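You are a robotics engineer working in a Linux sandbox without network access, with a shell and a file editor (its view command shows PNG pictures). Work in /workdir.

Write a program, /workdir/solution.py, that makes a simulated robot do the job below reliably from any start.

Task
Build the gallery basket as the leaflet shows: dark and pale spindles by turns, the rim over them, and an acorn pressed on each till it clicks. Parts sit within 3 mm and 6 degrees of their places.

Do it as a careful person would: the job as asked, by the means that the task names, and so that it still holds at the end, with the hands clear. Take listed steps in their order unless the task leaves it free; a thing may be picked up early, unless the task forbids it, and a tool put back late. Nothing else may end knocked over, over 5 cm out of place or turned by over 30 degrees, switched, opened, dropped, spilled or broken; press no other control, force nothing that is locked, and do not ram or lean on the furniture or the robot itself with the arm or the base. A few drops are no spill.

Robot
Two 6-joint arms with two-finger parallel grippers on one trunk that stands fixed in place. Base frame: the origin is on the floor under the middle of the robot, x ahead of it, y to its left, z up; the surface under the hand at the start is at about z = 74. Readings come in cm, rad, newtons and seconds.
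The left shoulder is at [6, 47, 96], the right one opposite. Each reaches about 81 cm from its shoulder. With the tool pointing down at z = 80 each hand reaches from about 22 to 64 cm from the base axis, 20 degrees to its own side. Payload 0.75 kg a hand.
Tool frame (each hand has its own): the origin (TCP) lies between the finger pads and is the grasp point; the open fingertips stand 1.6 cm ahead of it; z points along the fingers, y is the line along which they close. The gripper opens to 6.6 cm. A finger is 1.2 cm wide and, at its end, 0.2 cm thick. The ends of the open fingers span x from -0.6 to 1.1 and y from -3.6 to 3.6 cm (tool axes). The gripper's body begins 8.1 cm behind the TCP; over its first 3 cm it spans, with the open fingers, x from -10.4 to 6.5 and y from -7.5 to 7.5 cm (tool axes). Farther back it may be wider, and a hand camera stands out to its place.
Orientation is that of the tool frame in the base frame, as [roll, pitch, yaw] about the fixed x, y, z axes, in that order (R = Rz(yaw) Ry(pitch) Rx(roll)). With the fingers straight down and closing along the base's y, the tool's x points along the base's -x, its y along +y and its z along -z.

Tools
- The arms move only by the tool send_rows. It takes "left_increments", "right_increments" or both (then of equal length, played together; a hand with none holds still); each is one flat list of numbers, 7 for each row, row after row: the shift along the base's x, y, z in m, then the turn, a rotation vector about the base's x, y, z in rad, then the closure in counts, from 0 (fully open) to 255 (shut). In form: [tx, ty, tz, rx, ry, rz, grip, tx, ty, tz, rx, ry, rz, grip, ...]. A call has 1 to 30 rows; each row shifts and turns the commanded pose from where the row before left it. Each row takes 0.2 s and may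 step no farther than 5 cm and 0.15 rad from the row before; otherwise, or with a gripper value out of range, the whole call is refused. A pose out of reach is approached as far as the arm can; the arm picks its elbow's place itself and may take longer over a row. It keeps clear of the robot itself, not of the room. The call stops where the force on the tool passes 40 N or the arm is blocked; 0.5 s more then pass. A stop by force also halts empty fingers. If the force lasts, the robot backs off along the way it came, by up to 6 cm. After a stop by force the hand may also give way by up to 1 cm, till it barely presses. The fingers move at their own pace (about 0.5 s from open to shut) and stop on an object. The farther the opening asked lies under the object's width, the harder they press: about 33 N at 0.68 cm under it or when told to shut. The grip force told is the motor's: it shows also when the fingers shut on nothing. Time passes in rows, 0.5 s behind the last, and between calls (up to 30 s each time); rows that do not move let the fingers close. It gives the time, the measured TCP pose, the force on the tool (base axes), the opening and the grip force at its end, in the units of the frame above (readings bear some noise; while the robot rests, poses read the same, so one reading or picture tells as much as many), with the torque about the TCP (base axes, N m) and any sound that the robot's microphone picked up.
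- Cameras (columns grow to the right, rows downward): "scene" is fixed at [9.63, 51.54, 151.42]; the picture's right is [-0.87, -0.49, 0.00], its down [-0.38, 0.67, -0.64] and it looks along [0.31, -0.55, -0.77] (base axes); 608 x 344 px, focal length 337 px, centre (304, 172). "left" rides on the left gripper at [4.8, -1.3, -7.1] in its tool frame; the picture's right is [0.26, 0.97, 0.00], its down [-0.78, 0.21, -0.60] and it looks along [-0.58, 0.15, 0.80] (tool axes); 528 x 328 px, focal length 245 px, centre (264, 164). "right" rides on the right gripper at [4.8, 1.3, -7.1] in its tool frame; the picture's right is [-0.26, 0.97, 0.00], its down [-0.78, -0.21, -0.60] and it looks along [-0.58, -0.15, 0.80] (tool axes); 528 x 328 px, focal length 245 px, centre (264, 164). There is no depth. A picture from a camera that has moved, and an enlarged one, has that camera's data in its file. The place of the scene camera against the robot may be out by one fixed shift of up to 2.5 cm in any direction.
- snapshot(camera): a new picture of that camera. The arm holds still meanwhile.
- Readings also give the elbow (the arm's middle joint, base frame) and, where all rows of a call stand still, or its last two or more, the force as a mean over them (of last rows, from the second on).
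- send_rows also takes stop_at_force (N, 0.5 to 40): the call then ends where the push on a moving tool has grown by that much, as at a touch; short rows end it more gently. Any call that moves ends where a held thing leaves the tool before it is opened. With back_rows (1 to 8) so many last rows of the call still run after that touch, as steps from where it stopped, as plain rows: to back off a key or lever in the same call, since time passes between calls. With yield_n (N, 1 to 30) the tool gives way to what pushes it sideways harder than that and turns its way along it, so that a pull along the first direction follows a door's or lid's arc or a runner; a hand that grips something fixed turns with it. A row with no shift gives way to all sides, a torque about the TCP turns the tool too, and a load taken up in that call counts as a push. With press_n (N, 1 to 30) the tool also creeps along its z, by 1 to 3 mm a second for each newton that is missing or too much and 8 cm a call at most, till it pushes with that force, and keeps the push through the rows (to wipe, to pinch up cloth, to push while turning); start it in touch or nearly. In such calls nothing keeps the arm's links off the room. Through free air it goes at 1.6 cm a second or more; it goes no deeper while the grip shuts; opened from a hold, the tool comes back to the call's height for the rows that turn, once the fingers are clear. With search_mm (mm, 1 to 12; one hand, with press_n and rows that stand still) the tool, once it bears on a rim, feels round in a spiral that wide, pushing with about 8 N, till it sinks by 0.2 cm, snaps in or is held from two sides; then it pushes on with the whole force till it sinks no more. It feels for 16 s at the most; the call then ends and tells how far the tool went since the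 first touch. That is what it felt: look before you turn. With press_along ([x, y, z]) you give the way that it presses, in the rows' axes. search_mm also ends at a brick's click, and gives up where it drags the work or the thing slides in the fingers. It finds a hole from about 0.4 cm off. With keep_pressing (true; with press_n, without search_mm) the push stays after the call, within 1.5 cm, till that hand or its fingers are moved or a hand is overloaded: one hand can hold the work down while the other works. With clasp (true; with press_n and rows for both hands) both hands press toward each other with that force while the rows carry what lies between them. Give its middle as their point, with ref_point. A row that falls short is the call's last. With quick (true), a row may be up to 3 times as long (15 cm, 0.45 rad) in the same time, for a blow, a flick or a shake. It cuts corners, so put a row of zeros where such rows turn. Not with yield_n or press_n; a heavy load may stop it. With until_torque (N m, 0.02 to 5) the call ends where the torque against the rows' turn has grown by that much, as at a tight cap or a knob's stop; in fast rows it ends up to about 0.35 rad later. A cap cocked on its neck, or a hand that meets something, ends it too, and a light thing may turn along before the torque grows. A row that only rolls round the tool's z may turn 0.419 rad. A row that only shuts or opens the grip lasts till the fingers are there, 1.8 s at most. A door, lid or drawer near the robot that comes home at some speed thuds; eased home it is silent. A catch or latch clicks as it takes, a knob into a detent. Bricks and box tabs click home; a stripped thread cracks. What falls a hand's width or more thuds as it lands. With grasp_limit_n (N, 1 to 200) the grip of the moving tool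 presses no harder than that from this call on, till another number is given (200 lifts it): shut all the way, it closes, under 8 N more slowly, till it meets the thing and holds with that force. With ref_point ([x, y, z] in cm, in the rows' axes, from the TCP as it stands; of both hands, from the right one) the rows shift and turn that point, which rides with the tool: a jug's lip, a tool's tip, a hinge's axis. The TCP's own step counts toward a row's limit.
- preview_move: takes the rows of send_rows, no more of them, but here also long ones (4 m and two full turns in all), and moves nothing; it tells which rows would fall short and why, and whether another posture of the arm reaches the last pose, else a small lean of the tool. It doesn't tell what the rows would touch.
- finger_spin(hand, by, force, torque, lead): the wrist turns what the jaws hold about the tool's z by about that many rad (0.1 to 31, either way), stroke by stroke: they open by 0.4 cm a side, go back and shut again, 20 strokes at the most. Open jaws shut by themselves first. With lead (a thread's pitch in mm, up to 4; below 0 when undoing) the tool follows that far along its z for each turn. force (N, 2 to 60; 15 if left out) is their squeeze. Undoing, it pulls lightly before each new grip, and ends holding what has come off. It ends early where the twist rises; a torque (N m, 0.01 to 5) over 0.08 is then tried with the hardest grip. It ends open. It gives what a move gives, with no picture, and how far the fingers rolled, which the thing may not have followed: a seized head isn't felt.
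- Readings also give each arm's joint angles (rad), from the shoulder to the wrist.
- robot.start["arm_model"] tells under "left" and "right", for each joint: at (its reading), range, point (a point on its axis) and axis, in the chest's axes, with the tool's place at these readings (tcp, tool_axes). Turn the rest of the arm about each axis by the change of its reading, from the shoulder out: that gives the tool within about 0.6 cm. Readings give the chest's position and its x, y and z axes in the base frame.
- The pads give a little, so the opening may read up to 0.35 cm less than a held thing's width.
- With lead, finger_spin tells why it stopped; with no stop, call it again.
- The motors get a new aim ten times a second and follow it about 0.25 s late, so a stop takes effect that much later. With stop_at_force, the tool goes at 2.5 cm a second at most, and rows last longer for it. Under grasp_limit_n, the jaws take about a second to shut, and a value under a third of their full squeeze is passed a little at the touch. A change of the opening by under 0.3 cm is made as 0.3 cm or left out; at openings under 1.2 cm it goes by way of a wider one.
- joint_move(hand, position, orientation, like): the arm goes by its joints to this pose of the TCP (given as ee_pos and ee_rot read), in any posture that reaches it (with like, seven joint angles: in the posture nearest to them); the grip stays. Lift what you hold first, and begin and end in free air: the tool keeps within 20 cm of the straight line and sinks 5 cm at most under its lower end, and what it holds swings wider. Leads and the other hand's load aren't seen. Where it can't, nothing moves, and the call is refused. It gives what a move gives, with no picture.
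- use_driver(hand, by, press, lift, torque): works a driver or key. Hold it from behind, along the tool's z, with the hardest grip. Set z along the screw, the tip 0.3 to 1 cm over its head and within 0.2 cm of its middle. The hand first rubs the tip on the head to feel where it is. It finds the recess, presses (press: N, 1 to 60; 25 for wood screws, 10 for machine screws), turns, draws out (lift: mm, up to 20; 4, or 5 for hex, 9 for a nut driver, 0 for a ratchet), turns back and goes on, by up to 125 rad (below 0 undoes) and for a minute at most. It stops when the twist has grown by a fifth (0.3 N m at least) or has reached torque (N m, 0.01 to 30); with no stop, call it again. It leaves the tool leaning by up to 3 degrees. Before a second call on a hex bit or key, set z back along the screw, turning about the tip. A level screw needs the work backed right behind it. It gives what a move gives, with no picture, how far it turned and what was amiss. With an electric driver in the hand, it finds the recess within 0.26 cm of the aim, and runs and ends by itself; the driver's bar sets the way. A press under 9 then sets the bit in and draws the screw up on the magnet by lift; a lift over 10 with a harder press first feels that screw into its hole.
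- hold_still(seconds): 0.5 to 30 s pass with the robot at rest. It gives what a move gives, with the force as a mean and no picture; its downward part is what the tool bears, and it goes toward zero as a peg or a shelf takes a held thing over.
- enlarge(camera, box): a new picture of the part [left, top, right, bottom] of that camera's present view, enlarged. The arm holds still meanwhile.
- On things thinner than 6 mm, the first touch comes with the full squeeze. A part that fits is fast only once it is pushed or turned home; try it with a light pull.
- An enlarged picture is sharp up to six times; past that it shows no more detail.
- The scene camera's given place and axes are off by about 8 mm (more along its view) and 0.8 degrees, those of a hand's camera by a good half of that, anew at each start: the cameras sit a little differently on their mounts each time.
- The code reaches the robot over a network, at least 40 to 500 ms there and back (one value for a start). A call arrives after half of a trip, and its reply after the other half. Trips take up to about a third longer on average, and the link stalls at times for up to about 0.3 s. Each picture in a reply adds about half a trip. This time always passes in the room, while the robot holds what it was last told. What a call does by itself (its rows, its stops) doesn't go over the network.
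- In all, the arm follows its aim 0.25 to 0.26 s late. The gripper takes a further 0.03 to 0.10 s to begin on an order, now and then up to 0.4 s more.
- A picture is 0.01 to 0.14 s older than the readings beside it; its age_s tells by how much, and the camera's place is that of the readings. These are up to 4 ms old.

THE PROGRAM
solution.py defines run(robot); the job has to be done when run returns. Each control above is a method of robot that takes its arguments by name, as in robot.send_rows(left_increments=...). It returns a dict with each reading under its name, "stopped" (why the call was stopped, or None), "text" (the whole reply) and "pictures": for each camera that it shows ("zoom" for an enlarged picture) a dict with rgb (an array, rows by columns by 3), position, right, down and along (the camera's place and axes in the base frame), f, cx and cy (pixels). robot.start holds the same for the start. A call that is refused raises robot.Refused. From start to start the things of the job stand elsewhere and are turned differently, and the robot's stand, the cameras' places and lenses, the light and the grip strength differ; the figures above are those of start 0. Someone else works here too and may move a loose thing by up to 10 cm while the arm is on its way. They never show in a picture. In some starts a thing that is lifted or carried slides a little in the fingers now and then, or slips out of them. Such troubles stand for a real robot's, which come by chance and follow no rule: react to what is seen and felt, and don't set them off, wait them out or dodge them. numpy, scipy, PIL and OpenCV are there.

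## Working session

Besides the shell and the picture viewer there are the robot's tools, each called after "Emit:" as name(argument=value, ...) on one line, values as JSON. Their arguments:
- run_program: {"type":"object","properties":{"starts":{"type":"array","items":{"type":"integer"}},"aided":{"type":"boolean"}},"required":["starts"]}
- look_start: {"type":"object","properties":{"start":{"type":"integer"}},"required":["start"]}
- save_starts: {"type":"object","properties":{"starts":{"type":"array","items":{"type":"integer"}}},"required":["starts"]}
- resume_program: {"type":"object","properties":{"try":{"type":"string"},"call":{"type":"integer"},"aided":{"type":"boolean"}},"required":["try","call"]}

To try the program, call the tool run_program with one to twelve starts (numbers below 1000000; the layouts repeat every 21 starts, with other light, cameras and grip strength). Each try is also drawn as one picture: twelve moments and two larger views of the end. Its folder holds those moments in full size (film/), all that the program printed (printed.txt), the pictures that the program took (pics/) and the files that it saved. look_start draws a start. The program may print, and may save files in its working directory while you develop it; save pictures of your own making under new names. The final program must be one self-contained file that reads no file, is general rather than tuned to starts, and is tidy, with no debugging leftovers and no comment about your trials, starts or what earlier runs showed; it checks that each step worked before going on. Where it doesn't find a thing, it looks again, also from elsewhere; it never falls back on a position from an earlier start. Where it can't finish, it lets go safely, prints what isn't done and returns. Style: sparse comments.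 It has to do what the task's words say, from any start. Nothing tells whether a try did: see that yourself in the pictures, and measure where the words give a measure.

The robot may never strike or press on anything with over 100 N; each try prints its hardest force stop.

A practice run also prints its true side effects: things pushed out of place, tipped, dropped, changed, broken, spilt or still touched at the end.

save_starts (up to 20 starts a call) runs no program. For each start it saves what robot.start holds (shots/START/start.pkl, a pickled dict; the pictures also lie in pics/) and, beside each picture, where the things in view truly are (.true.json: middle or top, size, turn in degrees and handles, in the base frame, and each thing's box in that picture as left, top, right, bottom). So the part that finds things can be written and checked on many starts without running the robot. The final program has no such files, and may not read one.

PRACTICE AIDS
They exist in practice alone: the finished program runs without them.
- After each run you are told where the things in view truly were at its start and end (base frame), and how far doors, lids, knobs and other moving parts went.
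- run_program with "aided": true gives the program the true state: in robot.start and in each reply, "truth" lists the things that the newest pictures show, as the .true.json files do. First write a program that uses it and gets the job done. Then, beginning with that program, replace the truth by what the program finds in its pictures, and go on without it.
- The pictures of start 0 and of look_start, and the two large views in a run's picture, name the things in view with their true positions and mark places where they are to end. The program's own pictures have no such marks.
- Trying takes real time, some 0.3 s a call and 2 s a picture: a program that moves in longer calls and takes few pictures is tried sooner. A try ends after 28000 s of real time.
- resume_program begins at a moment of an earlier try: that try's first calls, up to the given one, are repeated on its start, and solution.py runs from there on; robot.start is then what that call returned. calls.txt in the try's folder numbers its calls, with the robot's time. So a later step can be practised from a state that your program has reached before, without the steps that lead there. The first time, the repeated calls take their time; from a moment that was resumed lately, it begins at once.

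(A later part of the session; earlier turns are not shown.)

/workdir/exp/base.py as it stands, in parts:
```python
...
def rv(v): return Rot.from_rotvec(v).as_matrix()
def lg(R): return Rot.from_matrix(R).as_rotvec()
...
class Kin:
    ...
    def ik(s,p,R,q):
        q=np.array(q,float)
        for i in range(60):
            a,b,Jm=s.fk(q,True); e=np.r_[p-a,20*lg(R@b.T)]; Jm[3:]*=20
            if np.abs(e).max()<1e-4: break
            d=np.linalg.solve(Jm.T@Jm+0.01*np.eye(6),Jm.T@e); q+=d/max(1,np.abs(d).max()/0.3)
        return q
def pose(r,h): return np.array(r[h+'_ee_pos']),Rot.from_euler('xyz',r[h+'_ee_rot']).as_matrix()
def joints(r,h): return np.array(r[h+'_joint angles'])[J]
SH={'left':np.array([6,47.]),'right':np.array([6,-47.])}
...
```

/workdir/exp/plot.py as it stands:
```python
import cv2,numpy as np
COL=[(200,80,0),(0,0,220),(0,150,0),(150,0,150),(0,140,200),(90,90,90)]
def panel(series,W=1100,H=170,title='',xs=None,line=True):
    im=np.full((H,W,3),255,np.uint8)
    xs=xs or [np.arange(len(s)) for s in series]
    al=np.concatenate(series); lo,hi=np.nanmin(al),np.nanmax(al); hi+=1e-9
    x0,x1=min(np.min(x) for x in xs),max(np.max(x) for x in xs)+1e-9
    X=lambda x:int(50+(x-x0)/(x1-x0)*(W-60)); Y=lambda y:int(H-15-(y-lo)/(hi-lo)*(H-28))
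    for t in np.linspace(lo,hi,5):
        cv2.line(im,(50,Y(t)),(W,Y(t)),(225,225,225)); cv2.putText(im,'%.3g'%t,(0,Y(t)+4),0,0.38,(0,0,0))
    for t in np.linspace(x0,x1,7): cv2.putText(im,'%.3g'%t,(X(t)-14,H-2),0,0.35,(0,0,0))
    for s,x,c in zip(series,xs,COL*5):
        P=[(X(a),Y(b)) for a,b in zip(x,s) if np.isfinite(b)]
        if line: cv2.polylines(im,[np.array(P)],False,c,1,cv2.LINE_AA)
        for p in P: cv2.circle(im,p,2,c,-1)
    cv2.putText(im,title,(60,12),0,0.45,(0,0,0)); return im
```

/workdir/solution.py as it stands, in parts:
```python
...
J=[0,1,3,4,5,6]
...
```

View /workdir/tmp/a.png

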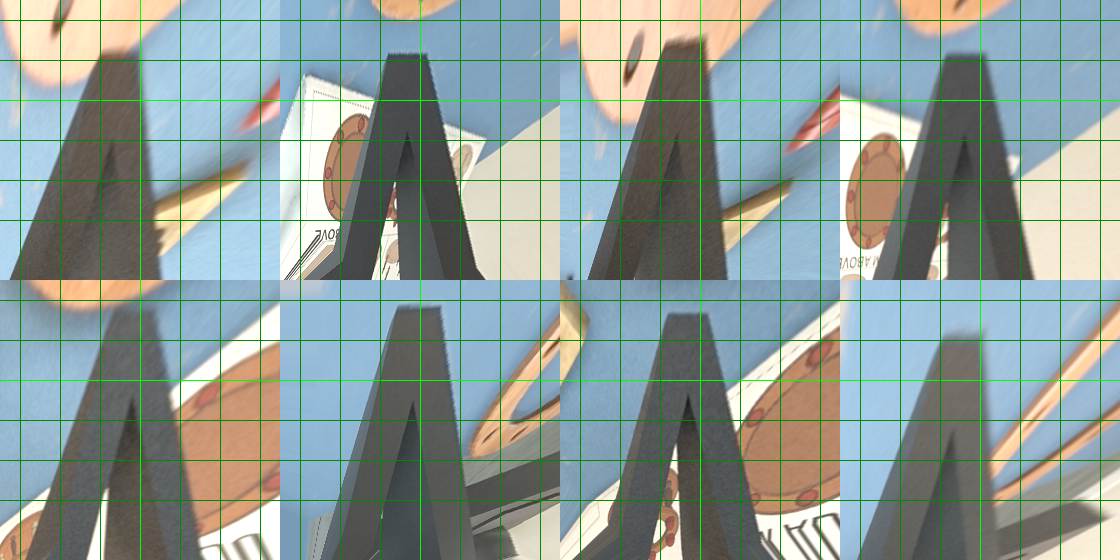

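```bash
cd /workdir; cat > exp/a7.py <<'E'
import sys; sys.path.insert(0,'exp')
from base import *
from plot import *
st=pickle.load(open('shots/5/start.pkl','rb'))
D={j:{1:[],-1:[]} for j in range(6)}
for run in ('007_start5','007_start26','008_start5'):
  log=pickle.load(open(f'runs/{run}/log.pkl','rb'))
  for h in ('left','right'):
    k=Kin(st,h); prev=None
    for e in log:
        if e['h']!=h or 'pic' in e: continue
        q=joints(e['r'],h); qc=k.ik(e['p'],e['R'],q); p,R=pose(e['r'],h); q=k.ik(p,R,q)
        if np.abs(q-qc).max()>.15: prev=None; continue
        if prev is not None:
            qb=k.ik(prev[0]*.1+.9*e['p'],rv(.1*lg(prev[1]@e['R'].T))@e['R'],qc); d=qc-qb
            r=np.linalg.norm((p+R@[0,0,-10])[:2]-SH[h])
            for j in range(6):
                if abs(d[j])>0.004: D[j][int(np.sign(d[j]))].append((r,1e3*(q-qc)[j]))
        prev=(e['p'],e['R'])
ims=[]
for j in range(6):
    a,b=np.array(D[j][1]),np.array(D[j][-1])
    ims.append(panel([a[:,1],b[:,1]],xs=[a[:,0],b[:,0]],line=False,W=600,H=220,title=f'j{j} err mrad vs radius; blue +, red -'))
cv2.imwrite('tmp/a.png',np.vstack([np.hstack(ims[i:i+2]) for i in (0,2,4)]))
e=[e for e in pickle.load(open('runs/008_start5/log.pkl','rb')) if 'pic' in e][0]
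print((cv2.imread('runs/008_start5/pics/004_zoom.png')[:,:,::-1]==e['pic']['rgb']).all())
print([(e['r']['right_grip_width']) for e in pickle.load(open('runs/008_start5/log.pkl','rb')) if e['tag']=='picfing'])
E
python3 exp/a7.py; df -h /workdir | tail -1; free -g | head -2
```

```text
True
[6.59, 4.99, 3.51, 1.79, 0.82, 0.0]
/dev/vda        252G  1.5G   80G   2% /
               total        used        free      shared  buff/cache   available
Mem:               3           0           3           0           0           3
```

View /workdir/tmp/a.png

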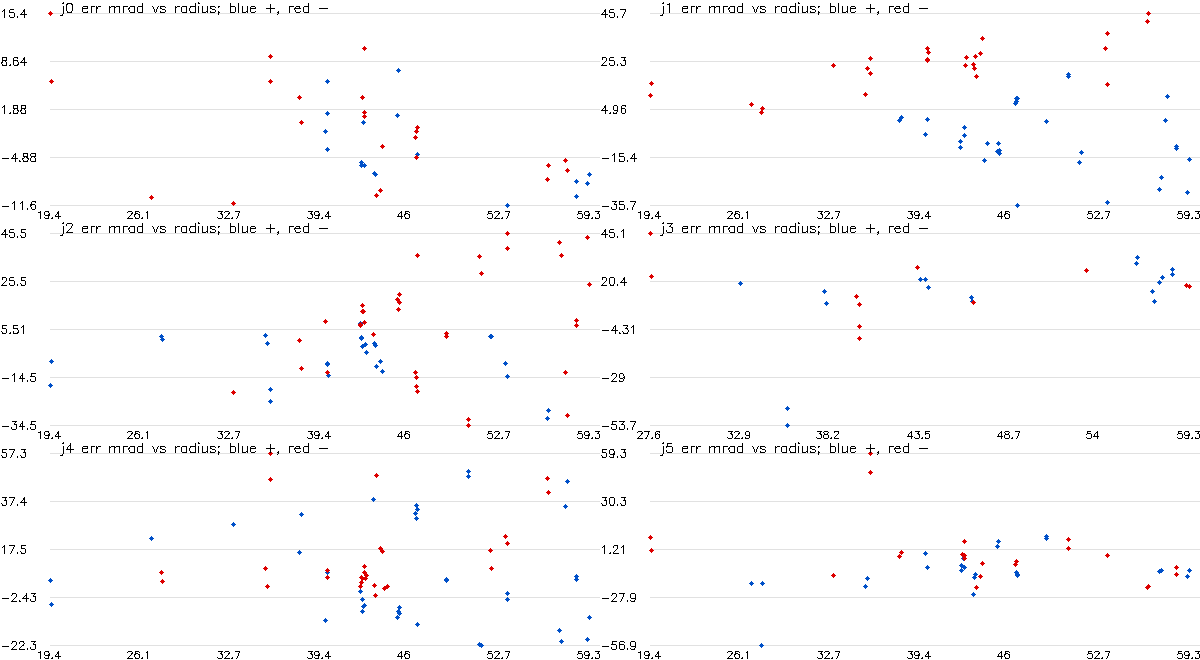

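```bash
cd /workdir; cat > exp/a8.py <<'E'
import sys; sys.path.insert(0,'exp')
from base import *
np.set_printoptions(precision=0,suppress=True,linewidth=200)
st=pickle.load(open('shots/5/start.pkl','rb'))
for run in ('007_start5',):
  log=pickle.load(open(f'runs/{run}/log.pkl','rb'))
  for h in ('left',):
    k=Kin(st,h); pq=None
    for e in log:
        if e['h']!=h or 'pic' in e: continue
        q=joints(e['r'],h); qc=k.ik(e['p'],e['R'],q); p,R=pose(e['r'],h)
        az=np.arctan2(*(p[:2]-SH[h])[::-1]); B=rv([0,0,az])
        print('dq',100*(qc-(qc if pq is None else pq)),'err',1e3*(q-qc),'mm',10*(p-e['p'])@B,'mrad',1e3*lg(R@e['R'].T)@B,'F',np.array(e['r'][h+'_wrist_force'])@B); pq=qc
E
python3 exp/a8.py | head -24
```

```text
dq [0. 0. 0. 0. 0. 0.] err [-11. -10.  13.  10.  -1.  -5.] mm [-4.  3.  1.] mrad [-9.  4.  8.] F [-6.  1.  1.]
dq [ -1.  13.  -1.  -0. -13.  -1.] err [-1. -9. 14. 10.  1. -4.] mm [-4. -1.  1.] mrad [-9.  6.  2.] F [-8. -1.  1.]
dq [  2. -36.  51.  -1. -44.   3.] err [ -5.  22.  -1.  17.   3. -16.] mm [-2. -0. -8.] mrad [-11.  24.   0.] F [ 9.  1. -2.]
dq [  3. -27.  35.  -6. -28.   8.] err [ -2.   4.   1.  26.   4. -24.] mm [-1. -2. -2.] mrad [-8. 11. -3.] F [ 7.  1. -1.]
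dq [  -4.   95. -153.    8.  138.  -10.] err [ -0. -17.  36.  11. -22.   1.] mm [-3. -3. -1.] mrad [-12.  -4.   1.] F [-14.  -0.  -2.]
dq [ -6. -40.  66.  -1. -56. -76.] err [ -3.  36. -12.  16.  17.  -8.] mm [ -1.  -2. -12.] mrad [-16.  39.   2.] F [11. -1. -0.]
dq [ -4.   9. -14.  -0.   5. -84.] err [ -2.   7. -12.  17.  33.  -8.] mm [-3. -2.  0.] mrad [-16.  27.  -2.] F [-8. -0.  0.]
dq [  2.  13. -21.   0.   8. -88.] err [ -3.  17. -30.   2.  45.   2.] mm [-2.  1.  0.] mrad [-2. 34.  5.] F [ 1. -0.  3.]
dq [   1.  -55.   99.   12. -104.  -60.] err [  5.  28. -20. -40.  48.  42.] mm [-2. -0. -9.] mrad [ 7. 54.  3.] F [ 8.  1. -1.]
dq [ -2.  42. -78. -12.  95. 148.] err [ -0.   9. -14.  11.  29. -13.] mm [-2. -2. -0.] mrad [-12.  25.  -9.] F [-10.   0.  -1.]
dq [ 11. -10.  16.   0.  -6. 161.] err [ -7.  28.  -2.  12.  -2. -13.] mm [ -0.   1. -11.] mrad [-11.  24.  -2.] F [ 8.  1. -1.]
dq [  6.   7. -11.   0.   4.  86.] err [  7.  -9.  13. -10.  -9.   6.] mm [-2. -2.  0.] mrad [ 8. -4. -4.] F [-10.   0.  -2.]
dq [  0.  11. -19.   0.   7.  80.] err [  9.  -1.   3. -17.   4.   8.] mm [-2. -2. -1.] mrad [15.  7. -6.] F [-11.  -0.  -2.]
dq [ 29. -27.  59. -48. -43. -23.] err [  6.  31. -10. -11.   9.  12.] mm [ -0.  -1. -10.] mrad [13. 24.  1.] F [ 9. -1. -2.]
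dq [ -73.   -5.    7.   96.   -3. -291.] err [ 3.  0.  1. 15. 17. -3.] mm [-2. -5.  1.] mrad [-18.  10.  -5.] F [-8. -2.  0.]
dq [ 40.  -5. -43. -49.  59. 150.] err [ -1.  -5.   7.  12. -11.  -1.] mm [ 0. -2. -0.] mrad [-12. -10.   1.] F [-8.  1. -3.]
dq [ -2.  14.   5.  -0. -20.  -2.] err [ 5. -3. -8. 12.  7.  2.] mm [ 1. -4.  4.] mrad [-12.  -3.  -1.] F [-1. -0.  4.]
dq [-7.  0. -0. -0.  0. -7.] err [12. -3. -3. 12.  2.  7.] mm [ 1. -7.  2.] mrad [-13.  -5.  -1.] F [ 2. -0.  4.]
dq [ 7. -0.  0.  0. -0.  7.] err [ 1. -2. -1. 12.  0. -2.] mm [ 0. -2.  1.] mrad [-12.  -3.  -1.] F [-2.  1.  2.]
dq [ 7.  1. -1.  0.  0.  7.] err [ -6.  -1.   7.  12.  -3. -10.] mm [-2.  0. -1.] mrad [-11.   2.  -1.] F [-9.  1. -1.]
dq [-7. -1.  1. -0. -0. -7.] err [ 1.  7. -4. 12.  0. -2.] mm [ 1. -3. -1.] mrad [-11.   3.  -1.] F [ 1. -1.  2.]
dq [ -0.  10. -15.  -0.   5.  -0.] err [  2. -11.  20.  12.  -9.  -1.] mm [-3. -4.  0.] mrad [-12.  -2.  -1.] F [-10.  -0.  -2.]
dq [  0. -10.  15.   0.  -5.   0.] err [ 1. 28. -4. 12.  6. -2.] mm [ -1.  -2. -10.] mrad [-12.  29.  -0.] F [11. -0.  0.]
dq [ 0. -9. 14.  0. -4.  0.] err [ -2.  28. -14.  12.  11.  -6.] mm [ 1. -1. -8.] mrad [-11.  26.   2.] F [10.  0. -0.]
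```

```bash
cd /workdir; cat > src/10_geometry.py <<'E'
"""Builds the gallery basket with two soft arms and their hand cameras. Lengths are in cm."""
import cv2
import numpy as np
from scipy import ndimage
from scipy.spatial.transform import Rotation

TABLE = 74.0
X, Y, UP = np.eye(3)

DISH_TOP, DISH_R, HOLE_CIRCLE = 1.8, 9.2, 7.75
RIM_TOP, RIM_IN, RIM_OUT = 1.2, 6.55, 8.95
RACK_TOP = 2.0
TIP = np.array([0.25, 0.0, 1.6])


class Trouble(Exception):
    """A step did not work out."""


# Poses are 4 x 4 matrices; a twist is a shift followed by a rotation vector.

def rot(v):
    return cv2.Rodrigues(np.array(v, float))[0]


def rotvec(R):
    return Rotation.from_matrix(R).as_rotvec()


def pose(p=(0, 0, 0), R=np.eye(3)):
    T = np.eye(4)
    T[:3, :3], T[:3, 3] = R, p
    return T


def inv(T):
    return pose(-T[:3, 3] @ T[:3, :3], T[:3, :3].T)


def apply(T, P):
    return np.asarray(P, float) @ T[:3, :3].T + T[:3, 3]


def nudge(T, twist):
    return pose(T[:3, 3] + twist[:3], rot(twist[3:]) @ T[:3, :3])


def between(A, B):
    return np.r_[B[:3, 3] - A[:3, 3], rotvec(B[:3, :3] @ A[:3, :3].T)]


def shifted(T, d):
    return pose(T[:3, 3] + d, T[:3, :3])


def on_table(x, y, yaw=0.0, height=0.0):
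    return pose((x, y, TABLE + height), rot(UP * yaw))


def unit(v):
    return v / (np.linalg.norm(v, axis=-1, keepdims=True) + 1e-12)


def heading(v):
    return np.arctan2(v[1], v[0])


def toward(angle):
    return np.array([np.cos(angle), np.sin(angle), 0.0])


def wrap(angle, period=2 * np.pi):
    return (angle + period / 2) % period - period / 2


def gap(a, b):
    return np.linalg.norm(np.asarray(a)[..., :2] - np.asarray(b)[..., :2], axis=-1)


def turn_onto(a, b):
    axis = np.cross(a, b)
    return rot(unit(axis) * np.arctan2(np.linalg.norm(axis), a @ b))


def circle(r, z, n):
    a = np.arange(n) * 2 * np.pi / n
    return np.c_[r * np.cos(a), r * np.sin(a), np.full(n, z)]


def hand_axes(azimuth, tilt):
    """Fingers down, leaning by tilt toward azimuth; the camera is on the side behind."""
    return rot(UP * azimuth) @ rot(-Y * tilt) @ np.diag([-1.0, 1.0, -1.0])


def tip_pose(tip, R):
    return pose(np.asarray(tip, float) - R @ TIP, R)


def read_pose(reply, side):
    return pose(reply[side + "_ee_pos"], Rotation.from_euler("xyz", reply[side + "_ee_rot"]).as_matrix())


def camera_pose(picture):
    axes = np.array([picture["right"], picture["down"], picture["along"]], float).T
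    return pose(picture["position"], Rotation.from_matrix(axes).as_matrix())


class Chain:
    """Kinematics in the joints waist, shoulder, elbow, forearm roll, wrist pitch, wrist roll."""

    FLANGE = np.array([[0.0, 0.0, 1.0], [0.0, 1.0, 0.0], [-1.0, 0.0, 0.0]])

    def __init__(self, start, side):
        model, used = start["arm_model"][side], [0, 1, 3, 4, 5, 6]
        points, chest = np.array(model["point"])[used], np.array(start["chest position"], float)
        self.shoulder = chest + points[1]
        self.upper, self.fore, self.hand = (np.linalg.norm(a - b) for a, b in (
            (points[2], points[1]), (points[4], points[2]), (np.array(model["tcp"]), points[4])))
        axes = Rotation.from_matrix(np.array(model["tool_axes"]).T).as_matrix()
        q = self.ik(pose(chest + model["tcp"], axes), np.zeros(6))
        self.limits = np.array(model["range"])[used]
        self.limits[1:3] += (q - np.array(model["at"])[used])[1:3, None]

    def fk(self, q, full=False):
        waist = rot(UP * q[0])
        fore = waist @ rot(Y * (q[1] + q[2] - np.pi / 2))
        rolled = fore @ rot(X * q[3])
        R = rolled @ rot(Y * q[4]) @ rot(X * q[5]) @ self.FLANGE
        elbow = self.shoulder + self.upper * (waist[:, 0] * np.sin(q[1]) + UP * np.cos(q[1]))
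        wrist = elbow + self.fore * fore[:, 0]
        T = pose(wrist + self.hand * R[:, 2], R)
        if not full:
            return T
        axes = np.array([UP, waist[:, 1], waist[:, 1], fore[:, 0], rolled[:, 1], R[:, 2]])
        return T, axes, np.array([self.shoulder, self.shoulder, elbow, wrist, wrist, wrist])

    def jacobian(self, q, point):
        _, axes, points = self.fk(q, True)
        return np.vstack([np.cross(axes, point - points).T, axes.T])

    def ik(self, T, near):
        d = T[:3, 3] - self.hand * T[:3, 2] - self.shoulder
        reach = np.linalg.norm(d)
        bend = np.arccos(np.clip((reach ** 2 - self.upper ** 2 - self.fore ** 2) / (2 * self.upper * self.fore), -1, 1))
        lean = np.arctan2(np.hypot(d[0], d[1]), d[2]) - np.arctan2(
            self.fore * np.sin(bend), self.upper + self.fore * np.cos(bend))
        W = (rot(UP * heading(d)) @ rot(Y * (lean + bend - np.pi / 2))).T @ T[:3, :3] @ self.FLANGE.T
        rolls = np.array([np.arctan2(W[1, 0], -W[2, 0]), np.arctan2(W[0, 1], W[0, 2])])
        pitch = np.arccos(np.clip(W[0, 0], -1, 1))
        if abs(wrap(rolls[0] - near[3])) > 2.4:
            rolls, pitch = rolls + np.pi, -pitch
        rolls = near[[3, 5]] + wrap(rolls - near[[3, 5]])
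        return np.array([heading(d), lean, bend, rolls[0], pitch, rolls[1]])

    def comfort(self, q):
        """How far (rad) a posture is from joint limits, a stretched elbow and a straight wrist."""
        return min((q - self.limits[:, 0]).min(), (self.limits[:, 1] - q).min(), q[2] - 0.25, q[4] - 0.15,
                   1.75 - abs(q[3]))
E
cat > exp/e4.py <<'E'
import pickle
class Mover:
    def __init__(s,robot,side):
        s.r=robot;s.side=side;s.ch=Chain(robot.start,side);s.q=s.ch.ik(read_pose(robot.start,side),np.zeros(6));s.aim=s.q.copy();s.slack=np.zeros(6);s.W=np.zeros(6)
    def play(s,aims,pad=0,**kw):
        rows=[];prev=s.ch.fk(s.aim)
        for a in aims:
            T=s.ch.fk(a); d=between(prev,T); n=int(np.ceil(max(np.linalg.norm(d[:3])/4.9,np.linalg.norm(d[3:])/.149,1e-9)))
            rows+=[list(d[:3]/100/n)+list(d[3:]/n)+[0]]*n; prev=T
        rows+=[[0]*7]*pad
        for i in range(0,len(rows),30):
            s.last=s.r.send_rows(**{s.side+'_increments':[float(x) for r in rows[i:i+30] for x in r]},**kw)
        q=s.ch.ik(read_pose(s.last,s.side),s.q)
        s.slack=np.clip(s.slack-((aims[-1]-s.aim)-(q-s.q)),0,s.W)
        s.q=q;s.aim=aims[-1].copy()
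    def band(s,q):
        r=gap(s.ch.fk(q)[:3,3]-10*s.ch.fk(q)[:3,2],s.ch.shoulder)
        return np.array([.004,.0007*r,.008,0,.004,0])
    def go(s,T):
        qd=s.ch.ik(T,np.zeros(6)); n=int(np.ceil(max(np.abs(qd-s.aim).max()/.08,1)))
        a=s.aim; s.W=s.band(qd); s.play([a+(qd-a)*(i+1)/n for i in range(n)]); s.slack=np.where(qd-a>0,0,s.W)
    def step(s,T,mode,pad):
        qd=s.ch.ik(T,s.q); dq=qd-s.q
        if mode>=2:
            cur=s.ch.fk(s.q); J=s.ch.jacobian(s.q,cur[:3,3]); e=between(cur,T); w=np.array([1,1,.15,4,4,2])
            if dq[1]<0.002:
                keep=[0,2,3,4,5]; dq=np.zeros(6); dq[keep]=np.linalg.lstsq(J[:,keep]*w[:,None],e*w,rcond=None)[0]
        take=np.where(dq>0.001,s.slack,np.where(dq<-0.001,s.slack-s.W,0)) if mode else 0
        s.play([s.aim+dq+take],pad)
        return between(T,s.ch.fk(s.q))
def run(robot):
    np.set_printoptions(precision=1,suppress=True,linewidth=200)
    m=Mover(robot,'left'); rng=np.random.default_rng(0); out=[]
    for trial in range(5):
        r=rng.uniform(46,64); az=rng.uniform(-.6,-.3); tilt=np.clip((r-50)*.04,0,.6)
        T=pose(m.ch.shoulder*[1,1,0]+r*toward(az)+UP*(88 if r<52 else 90),hand_axes(az,tilt))
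        B=rot(UP*az)
        for mode,pad in ((0,0),(1,0),(2,0),(2,2)):
            m.go(shifted(T,UP*9-toward(az)*4)); m.go(shifted(T,UP*2))
            E=[m.step(shifted(T,UP*z),mode,pad) for z in (.8,.3,0,0,0,-.5,-1.2)]
            print(f'r{r:.0f} m{mode}{pad}',' | '.join('%4.1f %4.1f %4.1f %3.0f %3.0f'%(*(10*e[:3]@B),*(1e3*e[3:]@B)[:2]) for e in E))
E
cat src/10_geometry.py exp/e4.py > solution.py; python3 -c "
exec(open('src/10_geometry.py').read())
import pickle
st=pickle.load(open('shots/3/start.pkl','rb'))
for h in ('left','right'):
    c=Chain(st,h); q=c.ik(read_pose(st,h),np.zeros(6)); print(q,st[h+'_joint angles'],between(c.fk(q),read_pose(st,h)),c.upper,c.fore,c.hand,c.limits.T)
    q=np.array([.3,.5,1.2,.8,.9,-2]); print(c.ik(c.fk(q),q*0))
"
```

```text
[-5.82160035e-01  2.70995760e-01  1.28786327e+00  8.26489859e-04
  1.59165519e+00 -5.81719561e-01] [0.581, 0.075, 0.0, 1.484, 0.0, 1.593, 0.581] [ 0.00000000e+00 -3.55271368e-15  0.00000000e+00 -3.90304078e-18
  3.68621776e-17  8.67743671e-18] 30.588452069367616 29.992535738079894 19.97094389356697 [[-3.05433    -1.61923054 -0.16075324 -3.05433    -1.8326     -3.05433   ]
 [ 3.05433     1.41763946  2.91102676  3.05433     2.19911     3.05433   ]]
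[ 0.3  0.5  1.2  0.8  0.9 -2. ]
[ 0.94208469  0.66053242  0.90916654 -0.00337012  1.58501683  0.94143474] [0.942, 0.464, 0.0, 1.105, -0.003, 1.585, 0.941] [-7.10542736e-15  6.21724894e-15  0.00000000e+00  8.32629055e-17
  1.10583606e-16  1.18034109e-16] 30.59150535687971 29.997511563461394 19.981814231946007 [[-3.05433    -1.61964906 -0.16025305 -3.05433    -1.8326     -3.05433   ]
 [ 3.05433     1.41722094  2.91152695  3.05433     2.19911     3.05433   ]]
[ 0.3  0.5  1.2  0.8  0.9 -2. ]
```

Emit:
run_program(starts=[5])

```text
start 5: the program ran to its end; ended at 183 s after 180 calls; force stops 0; side effects: none; picture: runs/009_start5/film.png
truly, at the start (base frame, cm): basket dish middle [43.1, 17.3, 74.9], turned -89.0 degrees; walnut spindle middle [48.9, -4.8, 79.6], turned 88.0 degrees; maple spindle middle [49.8, 47.4, 79.6], turned 78.0 degrees; walnut spindle middle [48.8, -9.8, 79.6], turned 88.0 degrees; maple spindle middle [48.8, 42.5, 79.6], turned 78.0 degrees; walnut spindle middle [48.6, -14.8, 79.6], turned 88.0 degrees; maple spindle middle [47.7, 37.6, 79.6], turned 78.0 degrees; walnut spindle middle [48.4, -19.8, 79.6], turned 88.0 degrees; maple spindle middle [46.7, 32.7, 79.6], turned 78.0 degrees; basket rim middle [28.8, 38.9, 74.6], turned 170.0 degrees; acorn finial middle [54.5, 0.6, 74.9], turned 37.0 degrees; acorn finial middle [59.1, -5.7, 74.9], turned -33.0 degrees; acorn finial middle [37.8, -9.0, 74.9], turned -7.0 degrees; acorn finial middle [65.6, -18.0, 74.9], turned -59.0 degrees; acorn finial middle [49.8, 1.6, 74.9], turned 100.0 degrees; acorn finial middle [28.3, -1.0, 74.9], turned 16.0 degrees
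truly, at the end (base frame, cm): basket dish middle [43.1, 17.3, 74.9], turned -89.0 degrees; walnut spindle middle [48.9, -4.8, 79.6], turned 88.0 degrees; maple spindle middle [49.8, 47.4, 79.6], turned 78.0 degrees; walnut spindle middle [48.8, -9.8, 79.6], turned 88.0 degrees; maple spindle middle [48.8, 42.5, 79.6], turned 78.0 degrees; walnut spindle middle [48.6, -14.8, 79.6], turned 88.0 degrees; maple spindle middle [47.7, 37.6, 79.6], turned 78.0 degrees; walnut spindle middle [48.4, -19.8, 79.6], turned 88.0 degrees; maple spindle middle [46.7, 32.7, 79.6], turned 78.0 degrees; basket rim middle [28.8, 38.9, 74.6], turned 170.0 degrees; acorn finial middle [54.5, 0.6, 74.9], turned 37.0 degrees; acorn finial middle [59.1, -5.7, 74.9], turned -33.0 degrees; acorn finial middle [37.8, -9.0, 74.9], turned -7.0 degrees; acorn finial middle [65.6, -18.0, 74.9], turned -59.0 degrees; acorn finial middle [49.8, 1.6, 74.9], turned 100.0 degrees; acorn finial middle [28.3, -1.0, 74.9], turned 16.0 degrees
1.3  0.3  0.8   1  -4 | -1.5  0.4 -3.9  -0  -4 | -2.3  0.8 -3.4   2   7 | -0.5  1.0 -0.1   2   5 | -0.5  0.3  2.0   2  -0 |  0.8 -0.3  1.0  -2   0
r47 m22  1.8  0.7  0.2  -6  -5 |  0.0  0.6 -0.7   2  -4 | -1.4  0.4  0.5   2  -0 | -1.7 -0.2 -2.4  -2   5 | -0.6 -0.4 -1.7  -2   3 | -0.2 -0.0  0.1   0   5 |  2.1 -0.1 -0.2   1  -0
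r61 m00  1.2  2.0 -0.3  -1   4 |  2.6 -0.8  3.3  -1  -9 |  0.6 -1.7 -0.5  -1  -7 | -1.8 -1.2 -2.4   3   5 |  0.4 -1.5 -0.7   1   5 |  0.3 -1.0  1.2  -1  -1 |  0.2 -0.0  2.8   1  -7
r61 m10  1.4 -0.5  3.1  -3  -7 | -0.6  0.3  0.3   1  -2 | -1.0  0.8 -4.4   1  12 |  0.4  0.7 -3.5  -1   4 |  0.5  0.2 -1.4   0  -0 | -1.0 -2.4 -2.0  -1  -2 | -0.3 -2.5  2.3   0  -3
r61 m20  0.3  1.7  2.3  -3  -8 | -0.2  2.6 -2.9  -1   4 | -0.1  1.0 -2.3   3   7 | -0.0 -0.2 -3.3   3   7 | -1.0 -1.6 -3.5  -3  12 | -0.6 -0.5  1.4  -5  11 |  0.6  2.4 -1.5   6  -3
r61 m22  2.0  0.2 -0.5  -3  -0 |  2.7  1.1  3.4   3  -7 |  0.3 -0.3 -1.3   3  -1 |  0.2 -1.2 -1.5  -3  -2 | -0.4 -0.2 -2.0  -3   2 | -1.1  0.6 -1.4  -1   9 |  0.8  1.9 -1.1   5   4
r57 m00  0.1 -0.4  0.2  -3   1 |  3.2 -0.1  3.3  -2 -11 |  0.9  0.6  0.3   2  -1 | -1.1 -0.1 -2.7   2   5 | -0.6  0.0 -3.1   2   1 | -0.5 -1.0  1.6  -3   1 |  1.9 -0.3  3.8   2  -4
r57 m10  0.6 -1.4  0.3  -6   5 |  4.6 -0.1  4.2  -2 -14 | -0.5  1.4 -2.8   5   1 | -1.5  0.9 -3.2   2   3 | -0.1  1.0  1.5   2   3 |  1.3 -1.5  0.2  -3  -2 | -0.6 -1.1 -1.7   2   7
r57 m20  0.5  1.2 -0.3  -8   5 |  3.9  2.3  4.0  -2 -14 |  0.9 -0.3  0.7   3  -7 |  0.0 -0.5 -0.9  -2  -6 | -2.0  1.0 -4.6  -2  10 | -0.3  1.0 -0.1  -2   1 |  0.6  0.4 -0.3  -2  -2
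r57 m22  1.4 -0.9  3.9  -4  -9 | -0.5  0.9 -0.9   3  -1 | -0.9  1.1 -3.3   3   8 | -0.2  0.2 -2.1  -1   6 | -0.2 -0.9 -2.0  -4   7 |  1.2  0.2  1.8   2   1 | -0.2  0.1 -3.3   2  -1
r56 m00  1.5 -0.4 -0.1  -5   4 |  2.6  1.5 -0.1   3  -8 |  0.7  0.3 -0.2   3  -3 | -0.1 -0.9 -1.4  -3   1 | -0.2  0.1 -1.9   2   1 | -0.3  0.1  3.0   2   3 |  0.3 -0.1  3.7   2 -12
r56 m10  0.6 -0.4  0.3  -4  -3 |  0.0  0.5 -1.1   1  -8 | -1.4  0.6 -2.5   2   8 | -0.3  0.1 -2.2   2   2 | -0.2 -0.1 -1.1   2   1 |  0.7 -0.8 -0.1  -4   3 |  1.8 -0.2  0.9  -1  -4
r56 m20  2.2 -0.9  0.9  -4  -4 |  0.4 -0.9 -1.1  -4  -4 | -0.4 -0.2 -0.6   0  -1 | -0.7 -0.6 -2.2   3   2 | -0.7 -0.8 -2.4   3   2 | -1.3 -1.8  0.3  -2   9 | -0.3 -0.1  0.0  -2  -1
r56 m22  1.6 -0.6 -0.2  -4  -5 |  1.4  0.4 -0.3   2 -10 |  0.3  0.2 -1.1  -1  -1 | -1.0  0.2 -1.9   0   9 | -0.8  0.3 -1.8   1   8 |  0.8 -0.0  0.9  -0  -3 | -1.6 -0.1 -3.4  -2   6
```

```bash
cd /workdir; cat runs/009_start5/printed.txt
```

```text
r57 m00  3.5 -0.2  4.4  -3 -13 |  0.1  1.3  0.7   2  -1 | -0.5  1.3 -0.3   2  -0 | -0.6  1.0 -2.0  -2   4 | -1.0  0.2 -0.5   0   9 |  2.7 -0.4  4.7  -0 -10 |  0.2 -0.3 -0.5  -1  -0
r57 m10  2.5 -2.4  1.5  -2  -8 | -1.0 -1.3 -3.1   5  -0 | -1.6 -1.0 -1.3  -3   2 | -0.1  0.0 -2.5  -1   4 | -0.1  0.8 -0.7   2   6 |  1.3  0.7  1.0   2  -6 |  1.4 -0.6  1.0  -3  -3
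r57 m20  1.6 -0.6 -0.9  -6   1 |  3.2  1.1  4.1   2  -8 | -1.0 -0.5 -2.4  -2  -0 | -1.3 -0.8 -2.7  -2   2 | -1.0 -0.2 -2.0   2   2 |  0.0 -0.1  1.0   2   1 |  1.0 -0.0  2.0   2  -1
r57 m22  2.2 -0.1  1.8  -2 -13 |  1.3 -1.8 -0.6  -3  -3 |  0.5 -1.8 -0.2  -3   1 |  0.1 -0.5 -1.1   2   2 | -1.2  0.2 -2.2   2   9 | -0.7  0.6 -0.3   3   2 | -0.5  0.4 -2.8   2   6
r47 m00  2.9  0.5 -0.1  -4  -4 |  0.9  0.9 -0.6  -2  -5 |  0.1  0.2  1.2  -1  -4 | -0.9 -0.4 -0.8  -0   2 | -1.2 -0.1 -1.7   2   5 |  0.5 -0.1  2.8   2  -5 |  0.3 -0.4  0.2   2   0
r47 m10 -0.2 -1.1  1.2  -6  -2 |  1.8 -0.6  0.3  -4  -4 |  1.5  0.6 -0.1   2  -0 | -0.7  0.4 -2.4   2   5 | -0.6  0.4 -2.2   2   5 |  1.7  0.3  2.1   2  -7 | -1.1  0.3  0.4   2   0
r47 m20  0.2 -0.9 -0.7  -6   7 |  1.3  0.3  0.8   1  -4 | -1.5  0.4 -3.9  -0  -4 | -2.3  0.8 -3.4   2   7 | -0.5  1.0 -0.1   2   5 | -0.5  0.3  2.0   2  -0 |  0.8 -0.3  1.0  -2   0
r47 m22  1.8  0.7  0.2  -6  -5 |  0.0  0.6 -0.7   2  -4 | -1.4  0.4  0.5   2  -0 | -1.7 -0.2 -2.4  -2   5 | -0.6 -0.4 -1.7  -2   3 | -0.2 -0.0  0.1   0   5 |  2.1 -0.1 -0.2   1  -0
r61 m00  1.2  2.0 -0.3  -1   4 |  2.6 -0.8  3.3  -1  -9 |  0.6 -1.7 -0.5  -1  -7 | -1.8 -1.2 -2.4   3   5 |  0.4 -1.5 -0.7   1   5 |  0.3 -1.0  1.2  -1  -1 |  0.2 -0.0  2.8   1  -7
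r61 m10  1.4 -0.5  3.1  -3  -7 | -0.6  0.3  0.3   1  -2 | -1.0  0.8 -4.4   1  12 |  0.4  0.7 -3.5  -1   4 |  0.5  0.2 -1.4   0  -0 | -1.0 -2.4 -2.0  -1  -2 | -0.3 -2.5  2.3   0  -3
r61 m20  0.3  1.7  2.3  -3  -8 | -0.2  2.6 -2.9  -1   4 | -0.1  1.0 -2.3   3   7 | -0.0 -0.2 -3.3   3   7 | -1.0 -1.6 -3.5  -3  12 | -0.6 -0.5  1.4  -5  11 |  0.6  2.4 -1.5   6  -3
r61 m22  2.0  0.2 -0.5  -3  -0 |  2.7  1.1  3.4   3  -7 |  0.3 -0.3 -1.3   3  -1 |  0.2 -1.2 -1.5  -3  -2 | -0.4 -0.2 -2.0  -3   2 | -1.1  0.6 -1.4  -1   9 |  0.8  1.9 -1.1   5   4
r57 m00  0.1 -0.4  0.2  -3   1 |  3.2 -0.1  3.3  -2 -11 |  0.9  0.6  0.3   2  -1 | -1.1 -0.1 -2.7   2   5 | -0.6  0.0 -3.1   2   1 | -0.5 -1.0  1.6  -3   1 |  1.9 -0.3  3.8   2  -4
r57 m10  0.6 -1.4  0.3  -6   5 |  4.6 -0.1  4.2  -2 -14 | -0.5  1.4 -2.8   5   1 | -1.5  0.9 -3.2   2   3 | -0.1  1.0  1.5   2   3 |  1.3 -1.5  0.2  -3  -2 | -0.6 -1.1 -1.7   2   7
r57 m20  0.5  1.2 -0.3  -8   5 |  3.9  2.3  4.0  -2 -14 |  0.9 -0.3  0.7   3  -7 |  0.0 -0.5 -0.9  -2  -6 | -2.0  1.0 -4.6  -2  10 | -0.3  1.0 -0.1  -2   1 |  0.6  0.4 -0.3  -2  -2
r57 m22  1.4 -0.9  3.9  -4  -9 | -0.5  0.9 -0.9   3  -1 | -0.9  1.1 -3.3   3   8 | -0.2  0.2 -2.1  -1   6 | -0.2 -0.9 -2.0  -4   7 |  1.2  0.2  1.8   2   1 | -0.2  0.1 -3.3   2  -1
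r56 m00  1.5 -0.4 -0.1  -5   4 |  2.6  1.5 -0.1   3  -8 |  0.7  0.3 -0.2   3  -3 | -0.1 -0.9 -1.4  -3   1 | -0.2  0.1 -1.9   2   1 | -0.3  0.1  3.0   2   3 |  0.3 -0.1  3.7   2 -12
r56 m10  0.6 -0.4  0.3  -4  -3 |  0.0  0.5 -1.1   1  -8 | -1.4  0.6 -2.5   2   8 | -0.3  0.1 -2.2   2   2 | -0.2 -0.1 -1.1   2   1 |  0.7 -0.8 -0.1  -4   3 |  1.8 -0.2  0.9  -1  -4
r56 m20  2.2 -0.9  0.9  -4  -4 |  0.4 -0.9 -1.1  -4  -4 | -0.4 -0.2 -0.6   0  -1 | -0.7 -0.6 -2.2   3   2 | -0.7 -0.8 -2.4   3   2 | -1.3 -1.8  0.3  -2   9 | -0.3 -0.1  0.0  -2  -1
r56 m22  1.6 -0.6 -0.2  -4  -5 |  1.4  0.4 -0.3   2 -10 |  0.3  0.2 -1.1  -1  -1 | -1.0  0.2 -1.9   0   9 | -0.8  0.3 -1.8   1   8 |  0.8 -0.0  0.9  -0  -3 | -1.6 -0.1 -3.4  -2   6
```

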